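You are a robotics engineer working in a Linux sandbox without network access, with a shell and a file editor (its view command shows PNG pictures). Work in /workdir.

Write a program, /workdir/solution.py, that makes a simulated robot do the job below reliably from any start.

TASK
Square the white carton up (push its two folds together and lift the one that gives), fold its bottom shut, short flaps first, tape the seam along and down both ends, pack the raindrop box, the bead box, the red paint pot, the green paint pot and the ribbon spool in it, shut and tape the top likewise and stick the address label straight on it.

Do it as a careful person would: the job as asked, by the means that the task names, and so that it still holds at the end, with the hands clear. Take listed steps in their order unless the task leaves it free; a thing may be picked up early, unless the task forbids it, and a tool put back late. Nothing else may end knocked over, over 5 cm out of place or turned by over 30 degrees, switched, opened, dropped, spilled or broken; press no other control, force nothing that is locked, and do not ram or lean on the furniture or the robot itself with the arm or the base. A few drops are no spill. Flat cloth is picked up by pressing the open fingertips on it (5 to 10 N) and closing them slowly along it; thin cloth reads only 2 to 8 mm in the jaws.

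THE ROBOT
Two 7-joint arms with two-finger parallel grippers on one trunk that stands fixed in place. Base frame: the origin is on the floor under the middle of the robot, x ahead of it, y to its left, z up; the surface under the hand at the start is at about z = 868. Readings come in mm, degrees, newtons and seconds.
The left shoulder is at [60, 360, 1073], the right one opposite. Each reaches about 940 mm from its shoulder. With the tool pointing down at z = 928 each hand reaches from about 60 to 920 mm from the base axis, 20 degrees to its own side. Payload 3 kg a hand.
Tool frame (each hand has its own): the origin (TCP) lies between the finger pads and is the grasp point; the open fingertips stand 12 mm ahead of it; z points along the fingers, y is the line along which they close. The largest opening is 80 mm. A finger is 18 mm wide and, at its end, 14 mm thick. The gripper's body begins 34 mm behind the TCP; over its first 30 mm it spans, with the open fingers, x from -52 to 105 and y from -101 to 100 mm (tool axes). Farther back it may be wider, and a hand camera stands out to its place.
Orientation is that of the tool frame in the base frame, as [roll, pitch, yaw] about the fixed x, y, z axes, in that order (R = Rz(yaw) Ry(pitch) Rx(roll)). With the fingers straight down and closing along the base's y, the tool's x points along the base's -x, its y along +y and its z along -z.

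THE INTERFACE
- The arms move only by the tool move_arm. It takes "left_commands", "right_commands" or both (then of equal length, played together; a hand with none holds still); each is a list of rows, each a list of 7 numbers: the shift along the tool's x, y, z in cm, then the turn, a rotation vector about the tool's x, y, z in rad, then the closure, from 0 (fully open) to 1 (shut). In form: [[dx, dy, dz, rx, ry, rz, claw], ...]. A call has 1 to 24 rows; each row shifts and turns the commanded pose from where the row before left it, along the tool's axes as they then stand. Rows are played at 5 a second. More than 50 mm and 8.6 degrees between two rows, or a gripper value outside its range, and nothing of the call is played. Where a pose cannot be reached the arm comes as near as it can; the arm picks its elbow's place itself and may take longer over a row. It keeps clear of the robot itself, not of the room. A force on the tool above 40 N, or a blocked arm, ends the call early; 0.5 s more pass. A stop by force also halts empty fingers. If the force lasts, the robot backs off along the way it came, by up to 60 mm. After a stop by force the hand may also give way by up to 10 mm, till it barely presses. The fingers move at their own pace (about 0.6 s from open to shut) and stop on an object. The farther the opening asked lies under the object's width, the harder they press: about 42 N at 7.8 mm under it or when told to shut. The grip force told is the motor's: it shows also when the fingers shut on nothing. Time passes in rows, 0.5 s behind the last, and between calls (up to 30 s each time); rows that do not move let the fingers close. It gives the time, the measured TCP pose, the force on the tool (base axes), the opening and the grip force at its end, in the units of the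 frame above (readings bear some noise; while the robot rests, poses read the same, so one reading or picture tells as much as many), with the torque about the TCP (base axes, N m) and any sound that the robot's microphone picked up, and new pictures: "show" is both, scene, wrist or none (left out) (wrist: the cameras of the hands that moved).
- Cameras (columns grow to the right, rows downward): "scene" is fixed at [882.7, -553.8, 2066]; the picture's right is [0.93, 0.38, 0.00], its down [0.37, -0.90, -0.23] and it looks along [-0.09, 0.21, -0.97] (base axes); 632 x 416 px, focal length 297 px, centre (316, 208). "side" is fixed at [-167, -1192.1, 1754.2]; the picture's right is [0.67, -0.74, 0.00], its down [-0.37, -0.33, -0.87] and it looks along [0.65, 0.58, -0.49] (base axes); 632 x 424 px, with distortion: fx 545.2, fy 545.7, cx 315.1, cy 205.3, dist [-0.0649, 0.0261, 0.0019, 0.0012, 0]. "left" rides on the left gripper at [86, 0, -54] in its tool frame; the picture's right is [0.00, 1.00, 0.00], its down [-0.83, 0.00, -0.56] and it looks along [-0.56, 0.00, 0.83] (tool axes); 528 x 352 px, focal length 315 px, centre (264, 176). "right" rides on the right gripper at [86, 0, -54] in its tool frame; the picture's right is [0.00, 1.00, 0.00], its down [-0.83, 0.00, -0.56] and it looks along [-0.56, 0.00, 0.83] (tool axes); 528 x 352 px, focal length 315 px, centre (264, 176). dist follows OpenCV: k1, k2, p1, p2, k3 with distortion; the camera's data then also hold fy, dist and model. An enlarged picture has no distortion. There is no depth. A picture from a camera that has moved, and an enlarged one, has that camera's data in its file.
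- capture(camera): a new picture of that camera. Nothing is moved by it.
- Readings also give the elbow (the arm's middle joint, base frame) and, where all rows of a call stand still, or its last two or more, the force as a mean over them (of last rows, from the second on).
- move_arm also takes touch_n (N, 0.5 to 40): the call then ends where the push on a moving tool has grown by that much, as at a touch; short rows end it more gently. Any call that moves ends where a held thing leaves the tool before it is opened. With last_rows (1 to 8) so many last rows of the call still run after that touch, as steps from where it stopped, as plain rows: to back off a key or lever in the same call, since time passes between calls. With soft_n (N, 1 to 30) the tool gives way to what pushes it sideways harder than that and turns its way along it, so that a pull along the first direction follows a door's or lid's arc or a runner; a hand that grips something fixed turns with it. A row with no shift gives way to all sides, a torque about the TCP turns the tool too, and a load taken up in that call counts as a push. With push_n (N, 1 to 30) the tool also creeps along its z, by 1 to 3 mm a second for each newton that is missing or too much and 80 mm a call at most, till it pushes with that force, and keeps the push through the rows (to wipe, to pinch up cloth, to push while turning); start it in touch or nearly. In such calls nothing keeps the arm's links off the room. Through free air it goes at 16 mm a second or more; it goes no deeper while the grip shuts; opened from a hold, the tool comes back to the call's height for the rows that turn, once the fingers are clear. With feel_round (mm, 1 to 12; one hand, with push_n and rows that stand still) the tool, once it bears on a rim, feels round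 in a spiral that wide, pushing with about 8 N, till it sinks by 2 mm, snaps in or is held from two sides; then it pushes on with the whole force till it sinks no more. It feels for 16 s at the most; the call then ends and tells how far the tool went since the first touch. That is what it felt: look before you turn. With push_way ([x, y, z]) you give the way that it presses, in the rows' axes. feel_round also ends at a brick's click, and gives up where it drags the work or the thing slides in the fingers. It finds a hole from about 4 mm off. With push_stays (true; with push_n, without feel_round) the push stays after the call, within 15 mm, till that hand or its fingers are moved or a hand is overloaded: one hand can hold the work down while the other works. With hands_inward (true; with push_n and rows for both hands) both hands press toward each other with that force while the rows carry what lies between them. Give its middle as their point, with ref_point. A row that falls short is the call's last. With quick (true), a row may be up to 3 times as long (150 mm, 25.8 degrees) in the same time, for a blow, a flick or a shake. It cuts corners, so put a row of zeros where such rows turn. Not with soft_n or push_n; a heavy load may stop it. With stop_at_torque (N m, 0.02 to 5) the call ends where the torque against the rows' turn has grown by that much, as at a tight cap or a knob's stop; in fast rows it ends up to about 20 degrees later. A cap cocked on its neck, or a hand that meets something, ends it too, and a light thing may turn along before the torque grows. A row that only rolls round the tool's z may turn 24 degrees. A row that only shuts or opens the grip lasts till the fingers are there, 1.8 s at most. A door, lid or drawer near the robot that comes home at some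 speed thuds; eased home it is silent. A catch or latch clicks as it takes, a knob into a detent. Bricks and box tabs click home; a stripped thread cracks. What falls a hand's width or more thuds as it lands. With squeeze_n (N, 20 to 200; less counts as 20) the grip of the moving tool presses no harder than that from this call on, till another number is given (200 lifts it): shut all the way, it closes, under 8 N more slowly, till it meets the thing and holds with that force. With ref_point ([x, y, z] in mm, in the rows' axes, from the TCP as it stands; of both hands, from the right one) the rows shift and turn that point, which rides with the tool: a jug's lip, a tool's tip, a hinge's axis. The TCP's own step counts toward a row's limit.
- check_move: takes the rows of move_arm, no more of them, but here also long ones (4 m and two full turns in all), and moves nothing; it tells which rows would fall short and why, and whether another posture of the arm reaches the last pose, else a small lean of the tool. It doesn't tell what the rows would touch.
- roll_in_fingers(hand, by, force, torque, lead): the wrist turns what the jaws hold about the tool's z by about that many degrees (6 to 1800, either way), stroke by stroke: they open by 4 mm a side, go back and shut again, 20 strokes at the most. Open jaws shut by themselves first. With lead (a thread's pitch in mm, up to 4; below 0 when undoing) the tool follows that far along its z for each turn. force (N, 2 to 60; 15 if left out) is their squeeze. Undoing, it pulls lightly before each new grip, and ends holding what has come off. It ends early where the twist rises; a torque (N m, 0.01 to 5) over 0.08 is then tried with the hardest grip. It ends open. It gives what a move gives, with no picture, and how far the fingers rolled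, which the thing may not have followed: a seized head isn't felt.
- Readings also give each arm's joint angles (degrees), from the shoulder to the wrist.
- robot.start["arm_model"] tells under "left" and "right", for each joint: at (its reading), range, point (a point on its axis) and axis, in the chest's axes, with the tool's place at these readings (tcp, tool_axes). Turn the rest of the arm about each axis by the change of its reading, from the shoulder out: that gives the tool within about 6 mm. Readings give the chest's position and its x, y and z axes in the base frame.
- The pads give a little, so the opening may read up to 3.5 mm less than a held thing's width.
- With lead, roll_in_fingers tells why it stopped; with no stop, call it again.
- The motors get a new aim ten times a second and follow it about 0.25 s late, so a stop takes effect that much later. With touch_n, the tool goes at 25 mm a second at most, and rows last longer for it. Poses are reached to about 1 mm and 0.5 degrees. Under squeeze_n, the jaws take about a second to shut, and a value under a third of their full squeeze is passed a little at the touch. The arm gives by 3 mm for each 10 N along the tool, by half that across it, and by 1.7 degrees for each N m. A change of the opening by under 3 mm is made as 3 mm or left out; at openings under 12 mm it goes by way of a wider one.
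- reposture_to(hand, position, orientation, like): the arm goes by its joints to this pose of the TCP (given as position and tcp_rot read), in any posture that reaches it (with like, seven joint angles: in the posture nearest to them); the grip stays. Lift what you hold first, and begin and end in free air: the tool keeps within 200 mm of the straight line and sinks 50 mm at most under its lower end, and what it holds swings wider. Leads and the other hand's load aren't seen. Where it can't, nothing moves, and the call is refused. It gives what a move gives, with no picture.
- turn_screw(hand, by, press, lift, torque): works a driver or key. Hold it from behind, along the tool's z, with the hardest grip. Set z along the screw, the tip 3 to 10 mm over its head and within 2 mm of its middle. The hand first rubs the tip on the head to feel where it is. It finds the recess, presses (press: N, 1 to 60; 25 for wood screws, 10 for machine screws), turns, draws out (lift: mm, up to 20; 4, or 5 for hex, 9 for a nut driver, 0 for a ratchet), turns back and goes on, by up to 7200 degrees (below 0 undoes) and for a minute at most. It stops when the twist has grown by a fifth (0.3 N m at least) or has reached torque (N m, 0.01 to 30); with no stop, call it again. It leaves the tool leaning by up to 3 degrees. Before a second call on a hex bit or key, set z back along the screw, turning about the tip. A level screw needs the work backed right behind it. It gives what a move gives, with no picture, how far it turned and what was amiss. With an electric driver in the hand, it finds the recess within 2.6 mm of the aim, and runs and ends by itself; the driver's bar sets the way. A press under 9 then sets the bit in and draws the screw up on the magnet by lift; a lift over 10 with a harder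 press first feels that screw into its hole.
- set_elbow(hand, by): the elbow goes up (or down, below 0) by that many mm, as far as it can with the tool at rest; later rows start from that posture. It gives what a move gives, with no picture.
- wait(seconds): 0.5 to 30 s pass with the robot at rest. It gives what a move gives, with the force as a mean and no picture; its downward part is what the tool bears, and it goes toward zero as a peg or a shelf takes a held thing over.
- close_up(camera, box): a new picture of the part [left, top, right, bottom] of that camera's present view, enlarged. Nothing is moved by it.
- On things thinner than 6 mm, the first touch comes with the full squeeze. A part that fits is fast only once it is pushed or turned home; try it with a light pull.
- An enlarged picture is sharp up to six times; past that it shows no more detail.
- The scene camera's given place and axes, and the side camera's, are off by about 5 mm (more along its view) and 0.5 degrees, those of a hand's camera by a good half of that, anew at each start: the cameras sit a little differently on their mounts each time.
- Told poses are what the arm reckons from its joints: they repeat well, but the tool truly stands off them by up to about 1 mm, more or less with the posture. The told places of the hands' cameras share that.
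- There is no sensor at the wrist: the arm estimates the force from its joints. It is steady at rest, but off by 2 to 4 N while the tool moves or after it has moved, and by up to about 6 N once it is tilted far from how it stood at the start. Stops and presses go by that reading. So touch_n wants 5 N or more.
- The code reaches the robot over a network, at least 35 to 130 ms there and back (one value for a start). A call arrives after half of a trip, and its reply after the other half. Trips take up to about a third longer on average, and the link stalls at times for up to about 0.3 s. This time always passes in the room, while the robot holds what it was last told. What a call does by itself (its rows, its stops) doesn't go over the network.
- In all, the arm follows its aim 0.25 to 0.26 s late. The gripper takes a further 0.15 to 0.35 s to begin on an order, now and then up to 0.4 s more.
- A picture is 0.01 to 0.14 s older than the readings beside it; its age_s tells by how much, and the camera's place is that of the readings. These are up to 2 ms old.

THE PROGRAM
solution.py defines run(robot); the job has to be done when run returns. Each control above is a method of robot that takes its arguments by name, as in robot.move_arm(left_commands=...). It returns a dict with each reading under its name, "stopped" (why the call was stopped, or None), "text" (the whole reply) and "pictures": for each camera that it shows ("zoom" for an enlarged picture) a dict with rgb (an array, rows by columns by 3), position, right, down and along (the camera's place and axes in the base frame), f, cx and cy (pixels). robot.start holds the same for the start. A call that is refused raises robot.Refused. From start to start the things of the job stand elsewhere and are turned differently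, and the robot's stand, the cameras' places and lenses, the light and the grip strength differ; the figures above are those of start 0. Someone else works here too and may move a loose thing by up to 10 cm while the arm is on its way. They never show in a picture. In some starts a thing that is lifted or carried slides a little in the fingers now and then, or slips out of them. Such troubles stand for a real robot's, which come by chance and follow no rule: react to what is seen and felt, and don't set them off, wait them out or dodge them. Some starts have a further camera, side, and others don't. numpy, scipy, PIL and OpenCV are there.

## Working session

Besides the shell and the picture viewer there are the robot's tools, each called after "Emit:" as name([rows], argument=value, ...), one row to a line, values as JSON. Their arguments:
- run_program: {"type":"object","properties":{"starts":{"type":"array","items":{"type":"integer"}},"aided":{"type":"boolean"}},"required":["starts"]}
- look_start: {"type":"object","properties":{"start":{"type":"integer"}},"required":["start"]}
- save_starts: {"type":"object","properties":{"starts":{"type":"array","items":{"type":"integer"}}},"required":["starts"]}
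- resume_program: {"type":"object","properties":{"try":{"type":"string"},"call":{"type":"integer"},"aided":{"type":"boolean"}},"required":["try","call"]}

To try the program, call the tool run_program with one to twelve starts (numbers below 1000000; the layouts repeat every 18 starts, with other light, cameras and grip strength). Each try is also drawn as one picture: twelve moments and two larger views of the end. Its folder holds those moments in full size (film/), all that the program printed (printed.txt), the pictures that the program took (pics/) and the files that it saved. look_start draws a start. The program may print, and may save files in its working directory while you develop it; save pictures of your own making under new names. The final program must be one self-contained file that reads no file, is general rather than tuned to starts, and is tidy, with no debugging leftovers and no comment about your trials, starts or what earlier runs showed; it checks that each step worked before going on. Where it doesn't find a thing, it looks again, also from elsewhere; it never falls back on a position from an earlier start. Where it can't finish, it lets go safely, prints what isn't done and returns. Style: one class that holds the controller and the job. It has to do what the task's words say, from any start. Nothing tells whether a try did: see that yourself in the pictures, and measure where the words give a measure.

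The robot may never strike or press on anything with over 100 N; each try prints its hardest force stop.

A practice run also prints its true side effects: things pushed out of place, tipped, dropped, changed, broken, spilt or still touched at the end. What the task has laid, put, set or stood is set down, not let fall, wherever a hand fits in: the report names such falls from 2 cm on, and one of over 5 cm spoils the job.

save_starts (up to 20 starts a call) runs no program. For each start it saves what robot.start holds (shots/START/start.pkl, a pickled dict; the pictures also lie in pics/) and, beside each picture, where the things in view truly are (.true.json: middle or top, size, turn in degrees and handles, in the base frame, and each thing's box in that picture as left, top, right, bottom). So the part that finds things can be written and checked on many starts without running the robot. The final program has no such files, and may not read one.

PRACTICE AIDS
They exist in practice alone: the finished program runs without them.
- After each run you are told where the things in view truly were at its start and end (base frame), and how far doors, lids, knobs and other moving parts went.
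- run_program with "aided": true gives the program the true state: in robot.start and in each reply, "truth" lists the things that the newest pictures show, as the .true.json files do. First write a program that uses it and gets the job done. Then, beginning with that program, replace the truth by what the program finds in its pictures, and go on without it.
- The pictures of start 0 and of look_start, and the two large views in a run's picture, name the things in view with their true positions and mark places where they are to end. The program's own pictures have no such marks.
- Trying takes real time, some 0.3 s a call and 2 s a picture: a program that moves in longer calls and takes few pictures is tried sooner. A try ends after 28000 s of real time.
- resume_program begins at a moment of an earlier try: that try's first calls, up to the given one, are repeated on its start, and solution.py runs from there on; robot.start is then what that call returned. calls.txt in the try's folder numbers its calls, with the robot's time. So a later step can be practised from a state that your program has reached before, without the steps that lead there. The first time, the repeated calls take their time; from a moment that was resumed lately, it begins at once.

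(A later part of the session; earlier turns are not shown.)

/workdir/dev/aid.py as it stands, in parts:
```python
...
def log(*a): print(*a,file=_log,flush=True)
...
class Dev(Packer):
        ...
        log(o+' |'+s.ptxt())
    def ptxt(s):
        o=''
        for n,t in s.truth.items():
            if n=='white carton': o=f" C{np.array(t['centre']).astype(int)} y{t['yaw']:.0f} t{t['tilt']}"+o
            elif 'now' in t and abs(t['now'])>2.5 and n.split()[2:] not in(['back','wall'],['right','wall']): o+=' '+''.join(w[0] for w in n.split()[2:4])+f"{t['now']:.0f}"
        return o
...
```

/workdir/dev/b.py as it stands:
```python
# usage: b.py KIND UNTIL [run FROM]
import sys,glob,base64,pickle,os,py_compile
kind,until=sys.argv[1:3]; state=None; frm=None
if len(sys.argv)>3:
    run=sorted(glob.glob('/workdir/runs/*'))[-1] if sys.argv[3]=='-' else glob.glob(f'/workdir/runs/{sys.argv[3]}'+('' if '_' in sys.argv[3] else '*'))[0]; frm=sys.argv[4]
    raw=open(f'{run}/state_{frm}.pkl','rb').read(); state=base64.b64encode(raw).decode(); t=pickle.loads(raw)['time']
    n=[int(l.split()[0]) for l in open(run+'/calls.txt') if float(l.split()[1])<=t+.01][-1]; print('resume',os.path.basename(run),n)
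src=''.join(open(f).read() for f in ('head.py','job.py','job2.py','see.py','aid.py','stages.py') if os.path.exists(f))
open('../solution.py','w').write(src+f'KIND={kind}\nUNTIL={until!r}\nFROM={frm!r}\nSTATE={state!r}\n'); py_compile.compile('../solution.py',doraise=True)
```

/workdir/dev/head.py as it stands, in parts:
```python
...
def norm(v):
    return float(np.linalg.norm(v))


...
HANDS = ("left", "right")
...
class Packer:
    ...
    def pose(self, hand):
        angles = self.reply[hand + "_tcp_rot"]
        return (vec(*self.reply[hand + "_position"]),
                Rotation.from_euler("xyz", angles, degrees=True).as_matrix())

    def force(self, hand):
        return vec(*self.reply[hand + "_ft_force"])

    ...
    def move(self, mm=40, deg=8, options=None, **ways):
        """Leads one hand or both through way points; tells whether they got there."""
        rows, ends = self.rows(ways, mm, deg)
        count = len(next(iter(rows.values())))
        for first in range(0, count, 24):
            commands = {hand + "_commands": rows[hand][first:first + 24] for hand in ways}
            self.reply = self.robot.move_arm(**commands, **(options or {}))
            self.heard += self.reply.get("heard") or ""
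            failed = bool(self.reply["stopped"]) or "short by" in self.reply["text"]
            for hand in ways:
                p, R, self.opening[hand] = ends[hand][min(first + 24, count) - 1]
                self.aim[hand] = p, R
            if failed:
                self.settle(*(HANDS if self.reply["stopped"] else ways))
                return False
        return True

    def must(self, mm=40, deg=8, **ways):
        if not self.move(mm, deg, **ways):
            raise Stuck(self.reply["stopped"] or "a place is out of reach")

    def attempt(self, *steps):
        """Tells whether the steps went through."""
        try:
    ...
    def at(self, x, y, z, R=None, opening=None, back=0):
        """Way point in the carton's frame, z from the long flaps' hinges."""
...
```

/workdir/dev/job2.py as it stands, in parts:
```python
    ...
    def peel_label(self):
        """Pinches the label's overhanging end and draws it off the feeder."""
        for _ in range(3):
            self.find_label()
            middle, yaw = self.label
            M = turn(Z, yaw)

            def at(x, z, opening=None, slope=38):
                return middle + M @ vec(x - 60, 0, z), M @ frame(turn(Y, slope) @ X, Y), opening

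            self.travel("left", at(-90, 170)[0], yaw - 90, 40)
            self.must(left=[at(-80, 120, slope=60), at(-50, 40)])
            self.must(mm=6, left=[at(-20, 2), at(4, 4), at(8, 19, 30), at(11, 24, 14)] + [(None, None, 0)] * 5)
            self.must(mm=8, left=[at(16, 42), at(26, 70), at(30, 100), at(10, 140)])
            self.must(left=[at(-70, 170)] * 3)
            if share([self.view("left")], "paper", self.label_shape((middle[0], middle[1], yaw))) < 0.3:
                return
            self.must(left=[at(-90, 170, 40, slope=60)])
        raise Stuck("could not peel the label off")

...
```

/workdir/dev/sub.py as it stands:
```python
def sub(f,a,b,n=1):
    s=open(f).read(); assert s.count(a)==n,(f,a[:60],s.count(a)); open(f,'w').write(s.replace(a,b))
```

```bash
cd /workdir/dev; grep -E "square_up" ../runs/082_start34/log.txt | sed 's/  */ /g' | cut -c1-170 | head -48; grep -E "square_up.squeeze" ../runs/082_start40/log.txt | sed 's/  */ /g' | cut -c1-170 | head -16
```

```text
226 attempt.square_up L[ 524 -147 994] F[-2 1 0] w40 | C[ 659 -290 870] y-108 t0
229 attempt.square_up R[ 524 -573 997] F[-2 1 0] w80 | C[ 659 -290 870] y-108 t0
230 attempt.square_up L[ 524 -148 934] F[-1 -1 1] w40 R[ 523 -573 937] F[0 0 0] w80 | C[ 526 -286 870] y-91 t0
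233 square_up.descend L[ 524 -147 881] F[-1 1 2] w40 | C[ 526 -286 870] y-91 t0
236 square_up.descend R[ 524 -573 891] F[0 0 2] w80 | C[ 526 -286 870] y-91 t0
236 square_up.squeeze L[ 524 -147 880] F[0 4 4] w40 R[ 524 -571 891] F[ 0 -1 2] w80 | C[ 526 -286 870] y-91 t0
237 square_up.squeeze L[ 525 -150 880] F[0 3 3] w40 R[ 524 -569 891] F[ 1 -2 2] w80 | C[ 526 -286 870] y-91 t0
238 square_up.squeeze L[ 524 -151 880] F[0 3 4] w40 R[ 524 -567 891] F[ 1 -2 2] w80 | C[ 526 -286 870] y-91 t0
239 square_up.squeeze L[ 524 -154 880] F[-1 3 4] w40 R[ 524 -564 891] F[ 0 -1 0] w80 | C[ 526 -286 870] y-91 t0
240 square_up.squeeze L[ 524 -156 880] F[0 1 0] w40 R[ 524 -563 892] F[1 0 0] w80 STOP stopped in row 1 (left hand): the force on the tool passed its limit at 40 N (th | 
280 attempt.square_up L[ 525 -148 997] F[0 1 0] w40 | C[ 526 -284 870] y-91 t0
282 attempt.square_up R[ 522 -571 997] F[ 0 -1 2] w80 | C[ 526 -284 870] y-91 t0
284 attempt.square_up L[ 525 -147 938] F[-1 0 0] w40 R[ 522 -570 938] F[1 1 2] w80 | C[ 526 -284 870] y-91 t0
287 square_up.descend L[ 526 -146 883] F[2 0 1] w40 | C[ 526 -284 870] y-91 t0
289 square_up.descend R[ 522 -571 891] F[1 0 1] w80 | C[ 526 -284 870] y-91 t0
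290 square_up.squeeze L[ 526 -149 883] F[-1 -1 0] w40 R[ 522 -569 891] F[ 0 -1 1] w80 | C[ 526 -284 870] y-91 t0
290 square_up.squeeze L[ 526 -150 883] F[0 1 0] w40 R[ 522 -566 891] F[ 0 -2 1] w80 | C[ 526 -284 870] y-91 t0
291 square_up.squeeze L[ 525 -152 883] F[-1 -1 -1] w40 R[ 522 -565 891] F[ 0 -2 1] w80 | C[ 526 -284 870] y-91 t0
292 square_up.squeeze L[ 525 -154 883] F[ 1 0 -2] w40 R[ 522 -563 891] F[ 1 -1 -1] w80 | C[ 526 -284 870] y-91 t0
294 square_up.squeeze L[ 526 -156 883] F[ 0 0 -1] w40 R[ 522 -561 891] F[-1 0 -1] w80 | C[ 526 -283 870] y-91 t0
294 square_up.squeeze L[ 525 -157 883] F[-1 0 -1] w40 R[ 522 -559 891] F[-1 -1 0] w80 | C[ 525 -281 870] y-91 t0
295 square_up.squeeze L[ 526 -158 883] F[-1 7 1] w40 R[ 523 -559 892] F[ 0 -6 0] w80 | C[ 526 -281 870] y-91 t0
296 square_up.squeeze L[ 526 -158 883] F[-2 12 2] w40 R[ 522 -559 892] F[ -1 -12 0] w80 | C[ 526 -282 870] y-91 t0
297 square_up.squeeze L[ 526 -158 883] F[-2 17 4] w40 R[ 522 -559 893] F[ -1 -15 -1] w80 | C[ 526 -282 870] y-91 t0 lw3
297 square_up.squeeze L[ 526 -158 883] F[-3 19 5] w40 R[ 522 -559 893] F[ -1 -18 -1] w80 | C[ 526 -282 870] y-91 t0 lw3
298 square_up.squeeze L[ 527 -159 883] F[-2 22 5] w40 R[ 522 -559 893] F[ 0 -22 0] w80 | C[ 527 -282 870] y-91 t0 lw3
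299 square_up.squeeze L[ 527 -159 883] F[-3 24 5] w40 R[ 522 -559 893] F[ 0 -22 0] w80 | C[ 527 -282 870] y-91 t0 lw3
300 square_up.squeeze L[ 527 -159 883] F[-3 24 5] w40 R[ 522 -559 893] F[ -1 -24 -1] w80 | C[ 527 -282 870] y-91 t0 lw3
300 square_up.squeeze L[ 527 -159 883] F[-3 27 6] w40 R[ 522 -559 894] F[ 0 -26 -1] w80 | C[ 527 -282 870] y-91 t0 lw3
302 square_up.lift L[ 528 -158 883] F[-2 26 5] w40 R[ 522 -556 922] F[ 2 -24 2] w80 | C[ 527 -282 870] y-91 t0 lw11
307 square_up.lift L[ 525 -156 884] F[ 1 7 -4] w40 R[ 523 -487 1038] F[ 1 -7 6] w80 | C[ 526 -283 871] y-91 t1 lw52
309 square_up.lift L[ 526 -148 891] F[ 0 4 -1] w40 R[ 524 -428 1071] F[ 0 -6 4] w80 | C[ 526 -285 870] y-91 t0 lw71
311 square_up.lift L[ 525 -128 895] F[0 3 0] w40 R[ 524 -373 1082] F[ 1 -4 0] w80 | C[ 525 -289 870] y-91 t0 lw89
312 square_up.feel R[ 524 -373 1081] F[ 1 -3 2] w80 | C[ 525 -289 870] y-91 t0 lw89
313 square_up.feel R[ 524 -373 1081] F[ 2 -4 4] w80 | C[ 525 -289 870] y-91 t0 lw89
314 square_up.feel R[ 524 -373 1081] F[ 2 -4 4] w80 | C[ 525 -289 870] y-91 t0 lw89
314 square_up.feel R[ 524 -373 1081] F[-1 -4 7] w80 | C[ 525 -289 870] y-91 t0 lw89
315 attempt.square_up L[ 525 -105 907] F[-2 -2 -2] w40 | C[ 525 -289 870] y-91 t0 lw90
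321 attempt.square_up L[ 525 -95 1036] F[ 0 0 -3] w62 | C[ 525 -289 870] y-91 t0 lw90
322 attempt.square_up L[ 526 -119 1025] F[-1 2 -1] w62 | C[ 525 -289 870] y-91 t0 lw90
324 attempt.square_up L[ 525 -156 1025] F[ 0 1 -2] w62 | C[ 525 -289 870] y-91 t0 lw90
329 attempt.square_up R[ 523 -422 1053] F[ 0 -3 1] w0 | C[ 525 -280 870] y-90 t0 lw87
331 attempt.square_up R[ 523 -420 1024] F[ 1 -2 3] w62 | C[ 525 -283 871] y-90 t1 lw88
332 square_up.squeeze L[ 525 -156 1024] F[-1 5 -1] w62 R[ 523 -419 1024] F[ 1 -4 3] w62 | C[ 525 -284 872] y-90 t1 lw88
333 square_up.squeeze L[ 526 -157 1024] F[-2 7 -1] w62 R[ 524 -419 1025] F[ 1 -6 4] w62 | C[ 526 -286 872] y-91 t1 lw89
334 square_up.squeeze L[ 526 -156 1024] F[-2 6 -1] w62 R[ 524 -419 1025] F[ 1 -6 4] w62 | C[ 526 -286 872] y-90 t1 lw89
334 square_up.squeeze L[ 526 -157 1024] F[-2 8 -1] w62 R[ 524 -419 1025] F[ 1 -7 3] w62 | C[ 526 -287 872] y-91 t1 lw89
335 square_up.squeeze L[ 526 -157 1024] F[-1 9 0] w62 R[ 523 -419 1024] F[ 1 -9 3] w62 | C[ 526 -287 871] y-91 t1 lw89
201 square_up.squeeze L[519 -79 882] F[ 0 2 -2] w40 R[ 528 -502 891] F[-1 0 -1] w80 | C[ 524 -213 870] y-90 t0
202 square_up.squeeze L[520 -81 882] F[ 0 2 -2] w40 R[ 529 -500 891] F[ 0 0 -1] w80 | C[ 524 -213 870] y-90 t0
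203 square_up.squeeze L[520 -83 882] F[ 2 2 -1] w40 R[ 528 -498 892] F[ 0 0 -1] w80 | C[ 524 -213 870] y-90 t0
204 square_up.squeeze L[520 -86 882] F[0 3 0] w40 R[ 528 -496 892] F[ 0 0 -1] w80 | C[ 524 -213 870] y-90 t0
205 square_up.squeeze L[520 -87 882] F[2 2 0] w40 R[ 528 -494 891] F[-1 0 -1] w80 | C[ 524 -213 870] y-90 t0
205 square_up.squeeze L[520 -89 882] F[ 1 4 -2] w40 R[ 528 -492 891] F[-1 0 -1] w80 | C[ 524 -214 870] y-90 t0
206 square_up.squeeze L[520 -90 882] F[ 1 8 -1] w40 R[ 528 -491 892] F[-1 -3 -1] w80 | C[ 525 -214 870] y-90 t0
207 square_up.squeeze L[520 -90 882] F[ 0 12 0] w40 R[ 528 -491 892] F[ 0 -7 -1] w80 | C[ 525 -214 870] y-90 t0
208 square_up.squeeze L[521 -91 882] F[-2 13 1] w40 R[ 528 -491 893] F[ 0 -12 -1] w80 | C[ 525 -214 870] y-90 t0
208 square_up.squeeze L[522 -91 882] F[-3 20 3] w40 R[ 528 -491 893] F[ 0 -16 -1] w80 | C[ 525 -214 870] y-90 t0
209 square_up.squeeze L[522 -91 882] F[-4 23 4] w40 R[ 528 -491 893] F[ 1 -19 -1] w80 | C[ 525 -214 870] y-90 t0 lw3
210 square_up.squeeze L[522 -91 882] F[-4 23 4] w40 R[ 528 -491 893] F[ 1 -19 -1] w80 | C[ 525 -214 870] y-90 t0 lw3
211 square_up.squeeze L[522 -91 882] F[-4 25 5] w40 R[ 528 -491 894] F[ 1 -21 -1] w80 | C[ 526 -214 870] y-90 t0 lw3
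212 square_up.squeeze L[522 -91 882] F[-4 25 5] w40 R[ 528 -491 894] F[ 1 -22 -1] w80 | C[ 526 -214 870] y-90 t0 lw3
212 square_up.squeeze L[522 -91 882] F[-4 28 6] w40 R[ 529 -491 894] F[ 1 -24 -1] w80 | C[ 526 -214 870] y-90 t0 lw3
245 square_up.squeeze L[ 520 -87 1024] F[2 4 0] w62 R[ 525 -352 1025] F[ 1 -1 -1] w62 | C[ 523 -210 873] y-89 t2 lw85
```

```bash
cd /workdir/dev; python3 - <<'E'
from sub import sub
sub('head.py','''            return False
        return self.move(mm=12, options={"touch_n": 12}, **{hand: [(p,)]})
''','''            return False
        self.true_up(hand)
        return self.move(mm=12, options={"touch_n": 12}, **{hand: [(p,)]})

    def true_up(self, *hands):
        """In free air: forgets what the rows have added up to, which drifts, for the measured position."""
        for hand in hands:
            self.aim[hand] = self.pose(hand)[0], self.aim[hand][1]
''')
sub('job2.py','''            self.must(left=[at(-80, 120, slope=60), at(-50, 40)])
''','''            self.must(left=[at(-80, 120, slope=60), at(-50, 40), (None,)])
            self.true_up("left")
''')
sub('aid.py','''    def ptxt(s):''','''    def move(s,*a,**k):
        r=super().move(*a,**k)
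        for h in HANDS:
            d=s.pose(h)[0]-s.aim[h][0]
            if h in k and norm(d)>2.5 and norm(s.force(h))<5: log('OFF',[f.name for f in traceback.extract_stack() if f.name not in('move','must','shift','feel','<lambda>')][-1],h,d,round(math.degrees(Rotation.from_matrix(s.aim[h][1].T@s.pose(h)[1]).magnitude()),1))
        return r
    def ptxt(s):''')
E
sed -i "s/^    if on: L.append(l)/    if on and not l.startswith('OFF'): L.append(l)/" G; python3 b.py Dev label
```

```text
(no output)
```

Emit:
run_program(starts=[43,45,46,47,48,49,50,51,53,54], aided=true)

```text
start 43: the program ran to its end; ended at 1313 s after 810 calls; force stops 0; side effects: none; picture: runs/083_start43/film.png
truly, at the start (base frame, mm): white carton middle [660.0, -130.0, 870.0], turned -90.0 degrees; raindrop box middle [650.0, 55.0, 884.0], turned -87.0 degrees; white carton inside top [620.0, -130.0, 971.0], turned -90.0 degrees; bead box middle [719.0, 172.0, 885.0], turned 91.0 degrees; red paint pot middle [608.0, 285.0, 890.0], turned 53.0 degrees; green paint pot middle [545.0, 125.0, 890.0], turned -90.0 degrees; ribbon spool middle [645.0, 167.0, 881.0], turned -178.0 degrees; address label middle [808.0, 100.0, 943.0], turned -90.0 degrees; white carton back bottom flap middle [564.0, -330.0, 881.0], turned to 0.0 degrees (shut 90.0, open 0.0); white carton right bottom flap middle [567.0, -345.0, 873.0], turned to -0.0 degrees (shut 90.0, open 0.0); white carton left bottom flap middle [568.0, -115.0, 877.0], turned to 0.0 degrees (shut 90.0, open 0.0); white carton front bottom flap middle [564.0, -130.0, 870.0], turned to 0.0 degrees (shut 90.0, open 0.0); white carton back wall middle [660.0, -330.0, 881.0], turned to 178.0 degrees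 (shut 90.0, open 0.0); white carton right wall middle [660.0, -345.0, 873.0], turned to 2.0 degrees (shut 90.0, open 0.0); white carton left wall middle [660.0, -115.0, 877.0], turned to 2.0 degrees (shut 90.0, open 0.0); white carton back top flap middle [756.0, -330.0, 881.0], turned to 0.0 degrees (shut 90.0, open 0.0)
truly, at the end (base frame, mm): white carton middle [602.0, -25.0, 915.0], turned 10.0 degrees; raindrop box middle [628.0, -179.0, 891.0], turned 9.0 degrees; white carton inside top [619.0, -125.0, 876.0], turned 10.0 degrees; bead box middle [608.0, -51.0, 893.0], turned -80.0 degrees; red paint pot middle [643.0, -106.0, 898.0], turned 107.0 degrees; green paint pot middle [589.0, -114.0, 898.0], turned 54.0 degrees; ribbon spool middle [625.0, -162.0, 920.0], turned 102.0 degrees; address label middle [609.0, -74.0, 963.0], turned -80.0 degrees
truly, parts that move: white carton back bottom flap turns from 90 (shut) to 0 (open) degrees: 0 at the start, -23.4 to 90.2 on the way, 90 at the end; white carton right bottom flap turns from 90 (shut) to 0 (open) degrees: -0 at the start, -0.6 to 108.1 on the way, 89.8 at the end; white carton left bottom flap turns from 90 (shut) to 0 (open) degrees: 0 at the start, 0 to 106.5 on the way, 89.8 at the end; white carton front bottom flap turns from 90 (shut) to 0 (open) degrees: 0 at the start, -23.7 to 90.2 on the way, 90 at the end; white carton back wall turns from 90 (shut) to 0 (open) degrees: 178 at the start, 75.3 to 178 on the way, 90.3 at the end; white carton right wall turns from 90 (shut) to 0 (open) degrees: 2 at the start, 2 to 104.7 on the way, 89.7 at the end; white carton left wall turns from 90 (shut) to 0 (open) degrees: 2 at the start, 2 to 104.7 on the way, 89.7 at the end; white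 carton back top flap turns from 90 (shut) to 0 (open) degrees: 0 at the start, -17.6 to 90.2 on the way, 89.7 at the end

start 45: the program ran to its end; ended at 1444 s after 924 calls; force stops 0; side effects: none; picture: runs/083_start45/film.png
truly, at the start (base frame, mm): white carton middle [725.0, -197.0, 870.0], turned -104.0 degrees; raindrop box middle [730.0, 9.0, 884.0], turned 17.0 degrees; white carton inside top [687.0, -187.0, 971.0], turned -104.0 degrees; bead box middle [701.0, 164.0, 885.0], turned -5.0 degrees; red paint pot middle [647.0, 241.0, 890.0], turned 9.0 degrees; green paint pot middle [520.0, 59.0, 890.0], turned 46.0 degrees; ribbon spool middle [606.0, 117.0, 881.0], turned -147.0 degrees; address label middle [871.0, -29.0, 943.0], turned -88.0 degrees; white carton back bottom flap middle [582.0, -366.0, 881.0], turned to 0.0 degrees (shut 90.0, open 0.0); white carton right bottom flap middle [582.0, -382.0, 873.0], turned to -0.0 degrees (shut 90.0, open 0.0); white carton front bottom flap middle [632.0, -173.0, 870.0], turned to 0.0 degrees (shut 90.0, open 0.0); white carton left bottom flap middle [640.0, -159.0, 877.0], turned to 0.0 degrees (shut 90.0, open 0.0); white carton back wall middle [676.0, -390.0, 881.0], turned to 178.0 degrees (shut 90.0, open 0.0); white carton right wall middle [672.0, -405.0, 873.0], turned to 2.0 degrees (shut 90.0, open 0.0); white carton left wall middle [729.0, -182.0, 877.0], turned to 2.0 degrees (shut 90.0, open 0.0); white carton back top flap middle [769.0, -414.0, 881.0], turned to 0.0 degrees (shut 90.0, open 0.0)
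truly, at the end (base frame, mm): white carton middle [563.0, -107.0, 915.0], turned 10.0 degrees; raindrop box middle [590.0, -264.0, 891.0], turned 10.0 degrees; white carton inside top [581.0, -207.0, 876.0], turned 10.0 degrees; bead box middle [567.0, -136.0, 893.0], turned 100.0 degrees; green paint pot middle [552.0, -202.0, 898.0], turned -129.0 degrees; address label middle [567.0, -162.0, 963.0], turned -79.0 degrees; white carton left top flap middle [516.0, -219.0, 957.0], turned to 89.8 degrees (shut 90.0, open 0.0); white carton back top flap middle [590.0, -258.0, 961.0], turned to 89.7 degrees (shut 90.0, open 0.0); white carton left wall middle [466.0, -228.0, 915.0], turned to 90.0 degrees (shut 90.0, open 0.0); white carton back wall middle [599.0, -307.0, 915.0], turned to 90.0 degrees (shut 90.0, open 0.0)
truly, parts that move: white carton back bottom flap turns from 90 (shut) to 0 (open) degrees: 0 at the start, -21.9 to 90.2 on the way, 90 at the end; white carton right bottom flap turns from 90 (shut) to 0 (open) degrees: -0 at the start, -1.4 to 105.9 on the way, 89.8 at the end; white carton front bottom flap turns from 90 (shut) to 0 (open) degrees: 0 at the start, -20.3 to 90.2 on the way, 90 at the end; white carton left bottom flap turns from 90 (shut) to 0 (open) degrees: 0 at the start, -1.4 to 107 on the way, 89.8 at the end; white carton back wall turns from 90 (shut) to 0 (open) degrees: 178 at the start, 87.6 to 178 on the way, 90 at the end; white carton right wall turns from 90 (shut) to 0 (open) degrees: 2 at the start, 2 to 92.4 on the way, 90 at the end; white carton left wall turns from 90 (shut) to 0 (open) degrees: 2 at the start, 2 to 92.4 on the way, 90 at the end; white carton back top flap turns from 90 (shut) to 0 (open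) degrees: 0 at the start, -17.2 to 90.3 on the way, 89.7 at the end

start 46: the program ran to its end; ended at 1607 s after 979 calls; force stops 0; side effects: none; picture: runs/083_start46/film.png
truly, at the start (base frame, mm): white carton middle [648.0, -262.0, 870.0], turned -92.0 degrees; raindrop box middle [709.0, -88.0, 884.0], turned 175.0 degrees; white carton inside top [608.0, -260.0, 971.0], turned -92.0 degrees; bead box middle [573.0, 106.0, 885.0], turned -63.0 degrees; red paint pot middle [564.0, -9.0, 890.0], turned -129.0 degrees; green paint pot middle [482.0, 127.0, 890.0], turned 12.0 degrees; ribbon spool middle [481.0, -61.0, 881.0], turned 162.0 degrees; address label middle [753.0, 78.0, 943.0], turned -62.0 degrees; label feeder middle [773.0, 88.0, 905.0], turned -62.0 degrees; white carton left bottom flap middle [556.0, -243.0, 877.0], turned to 0.0 degrees (shut 90.0, open 0.0); white carton front bottom flap middle [552.0, -258.0, 870.0], turned to 0.0 degrees (shut 90.0, open 0.0); white carton back bottom flap middle [544.0, -458.0, 881.0], turned to 0.0 degrees (shut 90.0, open 0.0); white carton right bottom flap middle [547.0, -473.0, 873.0], turned to -0.0 degrees (shut 90.0, open 0.0); white carton left wall middle [649.0, -247.0, 877.0], turned to 2.0 degrees (shut 90.0, open 0.0); white carton back wall middle [640.0, -461.0, 881.0], turned to 178.0 degrees (shut 90.0, open 0.0); white carton left top flap middle [741.0, -250.0, 877.0], turned to 0.0 degrees (shut 90.0, open 0.0)
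truly, at the end (base frame, mm): white carton middle [544.0, -102.0, 915.0], turned 17.0 degrees; raindrop box middle [593.0, -252.0, 891.0], turned 18.0 degrees; white carton inside top [574.0, -199.0, 876.0], turned 17.0 degrees; red paint pot middle [591.0, -184.0, 897.0], turned -169.0 degrees; green paint pot middle [546.0, -194.0, 898.0], turned 165.0 degrees; ribbon spool middle [587.0, -237.0, 920.0], turned -141.0 degrees; address label middle [557.0, -151.0, 963.0], turned -72.0 degrees; white carton left top flap middle [511.0, -219.0, 957.0], turned to 89.9 degrees (shut 90.0, open 0.0); white carton left wall middle [463.0, -235.0, 915.0], turned to 89.9 degrees (shut 90.0, open 0.0); white carton back top flap middle [590.0, -248.0, 961.0], turned to 89.7 degrees (shut 90.0, open 0.0); open cardboard box middle [717.0, 528.0, 988.0], turned -87.0 degrees; white carton back wall middle [605.0, -297.0, 915.0], turned to 90.1 degrees (shut 90.0, open 0.0)
truly, parts that move: white carton left bottom flap turns from 90 (shut) to 0 (open) degrees: 0 at the start, 0 to 107.2 on the way, 89.8 at the end; white carton front bottom flap turns from 90 (shut) to 0 (open) degrees: 0 at the start, -24.7 to 90.2 on the way, 90 at the end; white carton back bottom flap turns from 90 (shut) to 0 (open) degrees: 0 at the start, -24.5 to 90.2 on the way, 90 at the end; white carton right bottom flap turns from 90 (shut) to 0 (open) degrees: -0 at the start, -0 to 106.3 on the way, 89.8 at the end; white carton left wall turns from 90 (shut) to 0 (open) degrees: 2 at the start, 2 to 105.8 on the way, 89.9 at the end; white carton back wall turns from 90 (shut) to 0 (open) degrees: 178 at the start, 74.2 to 178 on the way, 90.1 at the end; white carton left top flap turns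 from 90 (shut) to 0 (open) degrees: 0 at the start, 0 to 103.2 on the way, 89.9 at the end; third bench drawer slides from 0 (shut) to 360 (open) mm: 0 at the start, 0 to 0 on the way, 0 at the end

start 47: the program ran to its end; ended at 1371 s after 841 calls; force stops 0; side effects: none; picture: runs/083_start47/film.png
truly, at the start (base frame, mm): white carton middle [660.0, -130.0, 870.0], turned -90.0 degrees; raindrop box middle [707.0, 53.0, 884.0], turned -52.0 degrees; white carton inside top [620.0, -130.0, 971.0], turned -90.0 degrees; bead box middle [682.0, 155.0, 885.0], turned -31.0 degrees; red paint pot middle [522.0, 42.0, 890.0], turned -37.0 degrees; green paint pot middle [527.0, 277.0, 890.0], turned 173.0 degrees; ribbon spool middle [711.0, 240.0, 881.0], turned -138.0 degrees; address label middle [808.0, 100.0, 943.0], turned -90.0 degrees; white carton back bottom flap middle [564.0, -330.0, 881.0], turned to 0.0 degrees (shut 90.0, open 0.0); white carton right bottom flap middle [568.0, -345.0, 873.0], turned to -0.0 degrees (shut 90.0, open 0.0); white carton back wall middle [660.0, -330.0, 881.0], turned to 178.0 degrees (shut 90.0, open 0.0); white carton right wall middle [660.0, -345.0, 873.0], turned to 2.0 degrees (shut 90.0, open 0.0); white carton left bottom flap middle [568.0, -115.0, 877.0], turned to 0.0 degrees (shut 90.0, open 0.0); white carton front bottom flap middle [564.0, -130.0, 870.0], turned to 0.0 degrees (shut 90.0, open 0.0); label feeder middle [831.0, 100.0, 905.0], turned -90.0 degrees; white carton left wall middle [660.0, -115.0, 877.0], turned to 2.0 degrees (shut 90.0, open 0.0)
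truly, at the end (base frame, mm): white carton middle [603.0, -31.0, 915.0], turned 10.0 degrees; raindrop box middle [627.0, -186.0, 891.0], turned -171.0 degrees; white carton inside top [620.0, -131.0, 876.0], turned 10.0 degrees; bead box middle [606.0, -58.0, 893.0], turned -81.0 degrees; red paint pot middle [642.0, -114.0, 898.0], turned 16.0 degrees; green paint pot middle [590.0, -121.0, 898.0], turned -43.0 degrees; ribbon spool middle [624.0, -169.0, 920.0], turned 151.0 degrees; address label middle [609.0, -83.0, 963.0], turned -80.0 degrees
truly, parts that move: white carton back bottom flap turns from 90 (shut) to 0 (open) degrees: 0 at the start, -23.6 to 90.2 on the way, 90 at the end; white carton right bottom flap turns from 90 (shut) to 0 (open) degrees: -0 at the start, -0.2 to 106.2 on the way, 89.8 at the end; white carton back wall turns from 90 (shut) to 0 (open) degrees: 178 at the start, 75.8 to 178 on the way, 90.1 at the end; white carton right wall turns from 90 (shut) to 0 (open) degrees: 2 at the start, 2 to 104.2 on the way, 89.9 at the end; white carton left bottom flap turns from 90 (shut) to 0 (open) degrees: 0 at the start, 0 to 107 on the way, 89.8 at the end; white carton front bottom flap turns from 90 (shut) to 0 (open) degrees: 0 at the start, -22.4 to 90.2 on the way, 90 at the end; white carton left wall turns from 90 (shut) to 0 (open) degrees: 2 at the start, 2 to 104.2 on the way, 89.9 at the end; white carton back top flap turns from 90 (shut) to 0 (open) degrees: 0 at the start, -17.3 to 90.2 on the way, 89.7 at the end

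start 48: the program ran to its end; ended at 1421 s after 899 calls; force stops 0; side effects: none; picture: runs/083_start48/film.png
truly, at the start (base frame, mm): white carton middle [722.0, -260.0, 870.0], turned -100.0 degrees; raindrop box middle [717.0, 4.0, 884.0], turned 70.0 degrees; white carton inside top [683.0, -253.0, 971.0], turned -100.0 degrees; bead box middle [696.0, 186.0, 885.0], turned -41.0 degrees; red paint pot middle [579.0, -47.0, 890.0], turned -54.0 degrees; green paint pot middle [734.0, -83.0, 890.0], turned 150.0 degrees; ribbon spool middle [729.0, 99.0, 881.0], turned 3.0 degrees; address label middle [870.0, 48.0, 943.0], turned -79.0 degrees; white carton left bottom flap middle [633.0, -229.0, 877.0], turned to 0.0 degrees (shut 90.0, open 0.0); white carton front bottom flap middle [627.0, -243.0, 870.0], turned to 0.0 degrees (shut 90.0, open 0.0); white carton left wall middle [725.0, -245.0, 877.0], turned to 2.0 degrees (shut 90.0, open 0.0); white carton back bottom flap middle [593.0, -440.0, 881.0], turned to 0.0 degrees (shut 90.0, open 0.0); white carton right bottom flap middle [595.0, -456.0, 873.0], turned to -0.0 degrees (shut 90.0, open 0.0); white carton back wall middle [688.0, -457.0, 881.0], turned to 178.0 degrees (shut 90.0, open 0.0); label feeder middle [892.0, 52.0, 905.0], turned -79.0 degrees; white carton right wall middle [686.0, -472.0, 873.0], turned to 2.0 degrees (shut 90.0, open 0.0)
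truly, at the end (base frame, mm): white carton middle [604.0, -73.0, 915.0], turned 8.0 degrees; raindrop box middle [626.0, -227.0, 891.0], turned 8.0 degrees; white carton inside top [617.0, -174.0, 876.0], turned 8.0 degrees; bead box middle [609.0, -99.0, 893.0], turned -82.0 degrees; red paint pot middle [644.0, -156.0, 898.0], turned 20.0 degrees; green paint pot middle [591.0, -164.0, 898.0], turned -18.0 degrees; ribbon spool middle [623.0, -212.0, 920.0], turned -39.0 degrees; address label middle [612.0, -123.0, 963.0], turned -82.0 degrees; white carton left top flap middle [555.0, -181.0, 957.0], turned to 89.9 degrees (shut 90.0, open 0.0); white carton left wall middle [505.0, -189.0, 915.0], turned to 88.2 degrees (shut 90.0, open 0.0); white carton back top flap middle [630.0, -223.0, 961.0], turned to 89.7 degrees (shut 90.0, open 0.0)
truly, parts that move: white carton left bottom flap turns from 90 (shut) to 0 (open) degrees: 0 at the start, 0 to 106.5 on the way, 89.8 at the end; white carton front bottom flap turns from 90 (shut) to 0 (open) degrees: 0 at the start, -24 to 90.2 on the way, 90 at the end; white carton left wall turns from 90 (shut) to 0 (open) degrees: 2 at the start, 2 to 103.9 on the way, 88.2 at the end; white carton back bottom flap turns from 90 (shut) to 0 (open) degrees: 0 at the start, -23.5 to 90.2 on the way, 90 at the end; white carton right bottom flap turns from 90 (shut) to 0 (open) degrees: -0 at the start, -0 to 108 on the way, 89.8 at the end; white carton back wall turns from 90 (shut) to 0 (open) degrees: 178 at the start, 76.1 to 178 on the way, 91.8 at the end; white carton right wall turns from 90 (shut) to 0 (open) degrees: 2 at the start, 2 to 103.9 on the way, 88.2 at the end; third bench drawer slides from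 0 (shut) to 360 (open) mm: 0 at the start, 0 to 0 on the way, 0 at the end

start 49: the program ran to its end; ended at 1306 s after 855 calls; force stops 0; side effects: none; picture: runs/083_start49/film.png
truly, at the start (base frame, mm): white carton middle [660.0, -80.0, 870.0], turned -90.0 degrees; raindrop box middle [681.0, 88.0, 884.0], turned 57.0 degrees; white carton inside top [620.0, -80.0, 971.0], turned -90.0 degrees; bead box middle [653.0, 230.0, 885.0], turned -104.0 degrees; red paint pot middle [560.0, 86.0, 890.0], turned 61.0 degrees; green paint pot middle [641.0, 294.0, 890.0], turned 172.0 degrees; ribbon spool middle [526.0, 324.0, 881.0], turned 68.0 degrees; address label middle [808.0, 150.0, 943.0], turned -90.0 degrees; white carton back wall middle [660.0, -280.0, 881.0], turned to 178.0 degrees (shut 90.0, open 0.0); white carton back bottom flap middle [564.0, -280.0, 881.0], turned to 0.0 degrees (shut 90.0, open 0.0); white carton right bottom flap middle [568.0, -295.0, 873.0], turned to -0.0 degrees (shut 90.0, open 0.0); white carton back top flap middle [756.0, -280.0, 881.0], turned to 0.0 degrees (shut 90.0, open 0.0); white carton front bottom flap middle [564.0, -80.0, 870.0], turned to 0.0 degrees (shut 90.0, open 0.0); white carton left wall middle [660.0, -65.0, 877.0], turned to 2.0 degrees (shut 90.0, open 0.0); white carton left bottom flap middle [568.0, -65.0, 877.0], turned to 0.0 degrees (shut 90.0, open 0.0); white carton front top flap middle [756.0, -80.0, 870.0], turned to 0.0 degrees (shut 90.0, open 0.0)
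truly, at the end (base frame, mm): white carton middle [598.0, 14.0, 915.0], turned 12.0 degrees; raindrop box middle [634.0, -141.0, 891.0], turned 12.0 degrees; white carton inside top [620.0, -86.0, 876.0], turned 12.0 degrees; bead box middle [606.0, -14.0, 893.0], turned 103.0 degrees; red paint pot middle [645.0, -67.0, 898.0], turned 118.0 degrees; green paint pot middle [594.0, -80.0, 898.0], turned -41.0 degrees; ribbon spool middle [630.0, -123.0, 920.0], turned -9.0 degrees; address label middle [609.0, -35.0, 963.0], turned -77.0 degrees
truly, parts that move: white carton back wall turns from 90 (shut) to 0 (open) degrees: 178 at the start, 76.3 to 178 on the way, 90.3 at the end; white carton back bottom flap turns from 90 (shut) to 0 (open) degrees: 0 at the start, -22.2 to 90.2 on the way, 90 at the end; white carton right bottom flap turns from 90 (shut) to 0 (open) degrees: -0 at the start, -1.2 to 105.7 on the way, 89.8 at the end; white carton back top flap turns from 90 (shut) to 0 (open) degrees: 0 at the start, -17 to 90.2 on the way, 89.7 at the end; white carton front bottom flap turns from 90 (shut) to 0 (open) degrees: 0 at the start, -20.6 to 90.2 on the way, 90 at the end; white carton left wall turns from 90 (shut) to 0 (open) degrees: 2 at the start, 2 to 103.7 on the way, 89.7 at the end; white carton left bottom flap turns from 90 (shut) to 0 (open) degrees: 0 at the start, 0 to 107.6 on the way, 89.8 at the end; white carton front top flap turns from 90 (shut) to 0 (open) degrees: 0 at the start, -17.2 to 90.2 on the way, 90.1 at the end

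start 50: the program ran to its end; ended at 1403 s after 869 calls; force stops 0; side effects: none; picture: runs/083_start50/film.png
truly, at the start (base frame, mm): white carton middle [587.0, -229.0, 870.0], turned -91.0 degrees; raindrop box middle [644.0, -29.0, 884.0], turned -102.0 degrees; white carton inside top [547.0, -228.0, 971.0], turned -91.0 degrees; bead box middle [668.0, 90.0, 885.0], turned -113.0 degrees; red paint pot middle [536.0, -44.0, 890.0], turned -139.0 degrees; green paint pot middle [614.0, 173.0, 890.0], turned 144.0 degrees; ribbon spool middle [482.0, 42.0, 881.0], turned 22.0 degrees; address label middle [786.0, -31.0, 943.0], turned -118.0 degrees; white carton left wall middle [587.0, -214.0, 877.0], turned to 2.0 degrees (shut 90.0, open 0.0); white carton back wall middle [583.0, -429.0, 881.0], turned to 178.0 degrees (shut 90.0, open 0.0); white carton left bottom flap middle [495.0, -212.0, 877.0], turned to 0.0 degrees (shut 90.0, open 0.0); white carton front bottom flap middle [490.0, -227.0, 870.0], turned to 0.0 degrees (shut 90.0, open 0.0); white carton left top flap middle [679.0, -216.0, 877.0], turned to 0.0 degrees (shut 90.0, open 0.0); white carton back bottom flap middle [486.0, -427.0, 881.0], turned to 0.0 degrees (shut 90.0, open 0.0); white carton front top flap middle [683.0, -231.0, 870.0], turned to 0.0 degrees (shut 90.0, open 0.0); white carton right wall middle [582.0, -444.0, 873.0], turned to 2.0 degrees (shut 90.0, open 0.0)
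truly, at the end (base frame, mm): white carton middle [543.0, -117.0, 915.0], turned 17.0 degrees; raindrop box middle [588.0, -269.0, 891.0], turned 17.0 degrees; white carton inside top [573.0, -214.0, 876.0], turned 17.0 degrees; bead box middle [550.0, -145.0, 893.0], turned 107.0 degrees; red paint pot middle [593.0, -196.0, 898.0], turned -75.0 degrees; green paint pot middle [543.0, -211.0, 898.0], turned -64.0 degrees; ribbon spool middle [583.0, -253.0, 920.0], turned -11.0 degrees; address label middle [559.0, -168.0, 963.0], turned -74.0 degrees; white carton left top flap middle [509.0, -234.0, 957.0], turned to 89.8 degrees (shut 90.0, open 0.0); white carton left wall middle [461.0, -248.0, 915.0], turned to 90.0 degrees (shut 90.0, open 0.0); white carton back top flap middle [587.0, -263.0, 961.0], turned to 89.7 degrees (shut 90.0, open 0.0); white carton back wall middle [602.0, -312.0, 915.0], turned to 90.0 degrees (shut 90.0, open 0.0); open cardboard box middle [717.0, 528.0, 988.0], turned -87.0 degrees; white carton front top flap middle [558.0, -165.0, 961.0], turned to 90.1 degrees (shut 90.0, open 0.0)
truly, parts that move: white carton left wall turns from 90 (shut) to 0 (open) degrees: 2 at the start, 2 to 101.1 on the way, 90 at the end; white carton back wall turns from 90 (shut) to 0 (open) degrees: 178 at the start, 78.9 to 178 on the way, 90 at the end; white carton left bottom flap turns from 90 (shut) to 0 (open) degrees: 0 at the start, -0.7 to 105.8 on the way, 89.8 at the end; white carton front bottom flap turns from 90 (shut) to 0 (open) degrees: 0 at the start, -21.6 to 90.2 on the way, 90 at the end; white carton left top flap turns from 90 (shut) to 0 (open) degrees: 0 at the start, 0 to 103.2 on the way, 89.8 at the end; white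 carton back bottom flap turns from 90 (shut) to 0 (open) degrees: 0 at the start, -23.2 to 90.2 on the way, 90 at the end; white carton front top flap turns from 90 (shut) to 0 (open) degrees: 0 at the start, -16.7 to 90.2 on the way, 90.1 at the end; white carton right wall turns from 90 (shut) to 0 (open) degrees: 2 at the start, 2 to 101.1 on the way, 90 at the end

start 51: the program ran to its end; ended at 1283 s after 807 calls; force stops 0; side effects: none; picture: runs/083_start51/film.png
truly, at the start (base frame, mm): raindrop box middle [560.0, 39.0, 884.0], turned -80.0 degrees; white carton inside top [619.0, -176.0, 971.0], turned -90.0 degrees; bead box middle [550.0, 170.0, 885.0], turned -34.0 degrees; red paint pot middle [541.0, 258.0, 890.0], turned 60.0 degrees; green paint pot middle [674.0, 215.0, 890.0], turned 97.0 degrees; ribbon spool middle [746.0, 258.0, 881.0], turned 1.0 degrees; address label middle [772.0, 88.0, 943.0], turned -104.0 degrees; white carton back bottom flap middle [563.0, -376.0, 881.0], turned to 0.0 degrees (shut 90.0, open 0.0); white carton left bottom flap middle [566.0, -161.0, 877.0], turned to 0.0 degrees (shut 90.0, open 0.0); white carton right bottom flap middle [567.0, -391.0, 873.0], turned to -0.0 degrees (shut 90.0, open 0.0); white carton front bottom flap middle [563.0, -176.0, 870.0], turned to 0.0 degrees (shut 90.0, open 0.0); white carton back wall middle [660.0, -375.0, 881.0], turned to 178.0 degrees (shut 90.0, open 0.0); white carton left wall middle [659.0, -160.0, 877.0], turned to 2.0 degrees (shut 90.0, open 0.0); label feeder middle [794.0, 83.0, 905.0], turned -104.0 degrees; open cardboard box middle [767.0, 628.0, 988.0], turned -87.0 degrees; white carton back top flap middle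 [756.0, -375.0, 881.0], turned to 0.0 degrees (shut 90.0, open 0.0)
truly, at the end (base frame, mm): white carton middle [591.0, -26.0, 915.0], turned 12.0 degrees; raindrop box middle [625.0, -179.0, 891.0], turned -168.0 degrees; white carton inside top [611.0, -126.0, 876.0], turned 12.0 degrees; bead box middle [599.0, -52.0, 893.0], turned 102.0 degrees; red paint pot middle [637.0, -107.0, 898.0], turned 116.0 degrees; green paint pot middle [586.0, -119.0, 898.0], turned -116.0 degrees; ribbon spool middle [621.0, -162.0, 920.0], turned -48.0 degrees; address label middle [597.0, -76.0, 963.0], turned -78.0 degrees
truly, parts that move: white carton back bottom flap turns from 90 (shut) to 0 (open) degrees: 0 at the start, -23.7 to 90.2 on the way, 90 at the end; white carton left bottom flap turns from 90 (shut) to 0 (open) degrees: 0 at the start, 0 to 107 on the way, 89.8 at the end; white carton right bottom flap turns from 90 (shut) to 0 (open) degrees: -0 at the start, -0 to 107.4 on the way, 89.8 at the end; white carton front bottom flap turns from 90 (shut) to 0 (open) degrees: 0 at the start, -24.1 to 90.2 on the way, 90 at the end; white carton back wall turns from 90 (shut) to 0 (open) degrees: 178 at the start, 76 to 178 on the way, 91.7 at the end; white carton left wall turns from 90 (shut) to 0 (open) degrees: 2 at the start, 2 to 104 on the way, 88.3 at the end; white carton back top flap turns from 90 (shut) to 0 (open) degrees: 0 at the start, -17.4 to 90.2 on the way, 89.7 at the end; white carton left top flap turns from 90 (shut) to 0 (open) degrees: 0 at the start, 0 to 103.1 on the way, 89.8 at the end

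start 53: the program ran to its end; ended at 1363 s after 851 calls; force stops 0; side effects: none; picture: runs/083_start53/film.png
truly, at the start (base frame, mm): raindrop box middle [645.0, 97.0, 884.0], turned 3.0 degrees; white carton inside top [570.0, -80.0, 971.0], turned -90.0 degrees; bead box middle [632.0, 287.0, 885.0], turned 33.0 degrees; red paint pot middle [499.0, 150.0, 890.0], turned -123.0 degrees; green paint pot middle [492.0, 313.0, 890.0], turned 19.0 degrees; ribbon spool middle [479.0, 242.0, 881.0], turned -117.0 degrees; address label middle [758.0, 150.0, 943.0], turned -90.0 degrees; white carton left bottom flap middle [518.0, -65.0, 877.0], turned to 0.0 degrees (shut 90.0, open 0.0); white carton front bottom flap middle [514.0, -80.0, 870.0], turned to 0.0 degrees (shut 90.0, open 0.0); white carton left wall middle [610.0, -65.0, 877.0], turned to 2.0 degrees (shut 90.0, open 0.0); white carton back bottom flap middle [514.0, -280.0, 881.0], turned to 0.0 degrees (shut 90.0, open 0.0); white carton right bottom flap middle [518.0, -295.0, 873.0], turned to -0.0 degrees (shut 90.0, open 0.0); white carton back wall middle [610.0, -280.0, 881.0], turned to 178.0 degrees (shut 90.0, open 0.0); white carton left top flap middle [702.0, -65.0, 877.0], turned to 0.0 degrees (shut 90.0, open 0.0); white carton right wall middle [610.0, -295.0, 873.0], turned to 2.0 degrees (shut 90.0, open 0.0); white carton front top flap middle [706.0, -80.0, 870.0], turned to 0.0 degrees (shut 90.0, open 0.0)
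truly, at the end (base frame, mm): white carton middle [564.0, 12.0, 915.0], turned 15.0 degrees; raindrop box middle [606.0, -139.0, 891.0], turned 16.0 degrees; white carton inside top [591.0, -86.0, 876.0], turned 15.0 degrees; bead box middle [570.0, -13.0, 893.0], turned 106.0 degrees; red paint pot middle [612.0, -66.0, 898.0], turned -24.0 degrees; green paint pot middle [562.0, -79.0, 898.0], turned 120.0 degrees; ribbon spool middle [600.0, -122.0, 920.0], turned 178.0 degrees; address label middle [574.0, -38.0, 963.0], turned -74.0 degrees; red tape gun middle [620.0, -515.0, 897.0], turned 11.0 degrees
truly, parts that move: white carton left bottom flap turns from 90 (shut) to 0 (open) degrees: 0 at the start, 0 to 108.1 on the way, 89.8 at the end; white carton front bottom flap turns from 90 (shut) to 0 (open) degrees: 0 at the start, -24.5 to 90.2 on the way, 90 at the end; white carton left wall turns from 90 (shut) to 0 (open) degrees: 2 at the start, 2 to 104.8 on the way, 89.9 at the end; white carton back bottom flap turns from 90 (shut) to 0 (open) degrees: 0 at the start, -24.2 to 90.2 on the way, 90 at the end; white carton right bottom flap turns from 90 (shut) to 0 (open) degrees: -0 at the start, -0 to 107.7 on the way, 89.8 at the end; white carton back wall turns from 90 (shut) to 0 (open) degrees: 178 at the start, 75.2 to 178 on the way, 90.1 at the end; white carton left top flap turns from 90 (shut) to 0 (open) degrees: 0 at the start, 0 to 103.2 on the way, 89.9 at the end; white carton right wall turns from 90 (shut) to 0 (open) degrees: 2 at the start, 2 to 104.8 on the way, 89.9 at the end

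start 54: the program ran to its end; ended at 1704 s after 1021 calls; force stops 0; side effects: none; picture: runs/083_start54/film.png
truly, at the start (base frame, mm): white carton middle [710.0, -180.0, 870.0], turned -90.0 degrees; raindrop box middle [727.0, -8.0, 884.0], turned -114.0 degrees; white carton inside top [670.0, -180.0, 971.0], turned -90.0 degrees; bead box middle [681.0, 227.0, 885.0], turned -100.0 degrees; red paint pot middle [606.0, 247.0, 890.0], turned -168.0 degrees; green paint pot middle [767.0, 183.0, 890.0], turned 91.0 degrees; ribbon spool middle [631.0, -23.0, 881.0], turned -124.0 degrees; address label middle [858.0, 50.0, 943.0], turned -90.0 degrees; white carton left bottom flap middle [618.0, -165.0, 877.0], turned to 0.0 degrees (shut 90.0, open 0.0); white carton front bottom flap middle [614.0, -180.0, 870.0], turned to 0.0 degrees (shut 90.0, open 0.0); white carton back bottom flap middle [614.0, -380.0, 881.0], turned to 0.0 degrees (shut 90.0, open 0.0); white carton right bottom flap middle [617.0, -395.0, 873.0], turned to -0.0 degrees (shut 90.0, open 0.0); white carton left wall middle [710.0, -165.0, 877.0], turned to 2.0 degrees (shut 90.0, open 0.0); white carton back wall middle [710.0, -380.0, 881.0], turned to 178.0 degrees (shut 90.0, open 0.0); white carton left top flap middle [802.0, -165.0, 877.0], turned to 0.0 degrees (shut 90.0, open 0.0); white carton front top flap middle [806.0, -180.0, 870.0], turned to 0.0 degrees (shut 90.0, open 0.0)
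truly, at the end (base frame, mm): white carton middle [609.0, -52.0, 915.0], turned 12.0 degrees; raindrop box middle [646.0, -207.0, 891.0], turned -168.0 degrees; white carton inside top [629.0, -152.0, 876.0], turned 12.0 degrees; bead box middle [619.0, -78.0, 893.0], turned 101.0 degrees; red paint pot middle [656.0, -136.0, 898.0], turned -108.0 degrees; green paint pot middle [606.0, -146.0, 898.0], turned -112.0 degrees; ribbon spool middle [641.0, -190.0, 920.0], turned 177.0 degrees; address label middle [616.0, -102.0, 963.0], turned -78.0 degrees
truly, parts that move: white carton left bottom flap turns from 90 (shut) to 0 (open) degrees: 0 at the start, -0.1 to 107.9 on the way, 89.8 at the end; white carton front bottom flap turns from 90 (shut) to 0 (open) degrees: 0 at the start, -22.6 to 90.2 on the way, 90 at the end; white carton back bottom flap turns from 90 (shut) to 0 (open) degrees: 0 at the start, -24.4 to 90.2 on the way, 90 at the end; white carton right bottom flap turns from 90 (shut) to 0 (open) degrees: -0 at the start, -1.3 to 106 on the way, 89.8 at the end; white carton left wall turns from 90 (shut) to 0 (open) degrees: 2 at the start, 2 to 98.5 on the way, 88.7 at the end; white carton back wall turns from 90 (shut) to 0 (open) degrees: 178 at the start, 81.5 to 178 on the way, 91.3 at the end; white carton left top flap turns from 90 (shut) to 0 (open) degrees: 0 at the start, 0 to 103.2 on the way, 89.8 at the end; white carton front top flap turns from 90 (shut) to 0 (open) degrees: 0 at the start, -17.6 to 90.2 on the way, 90 at the end
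```

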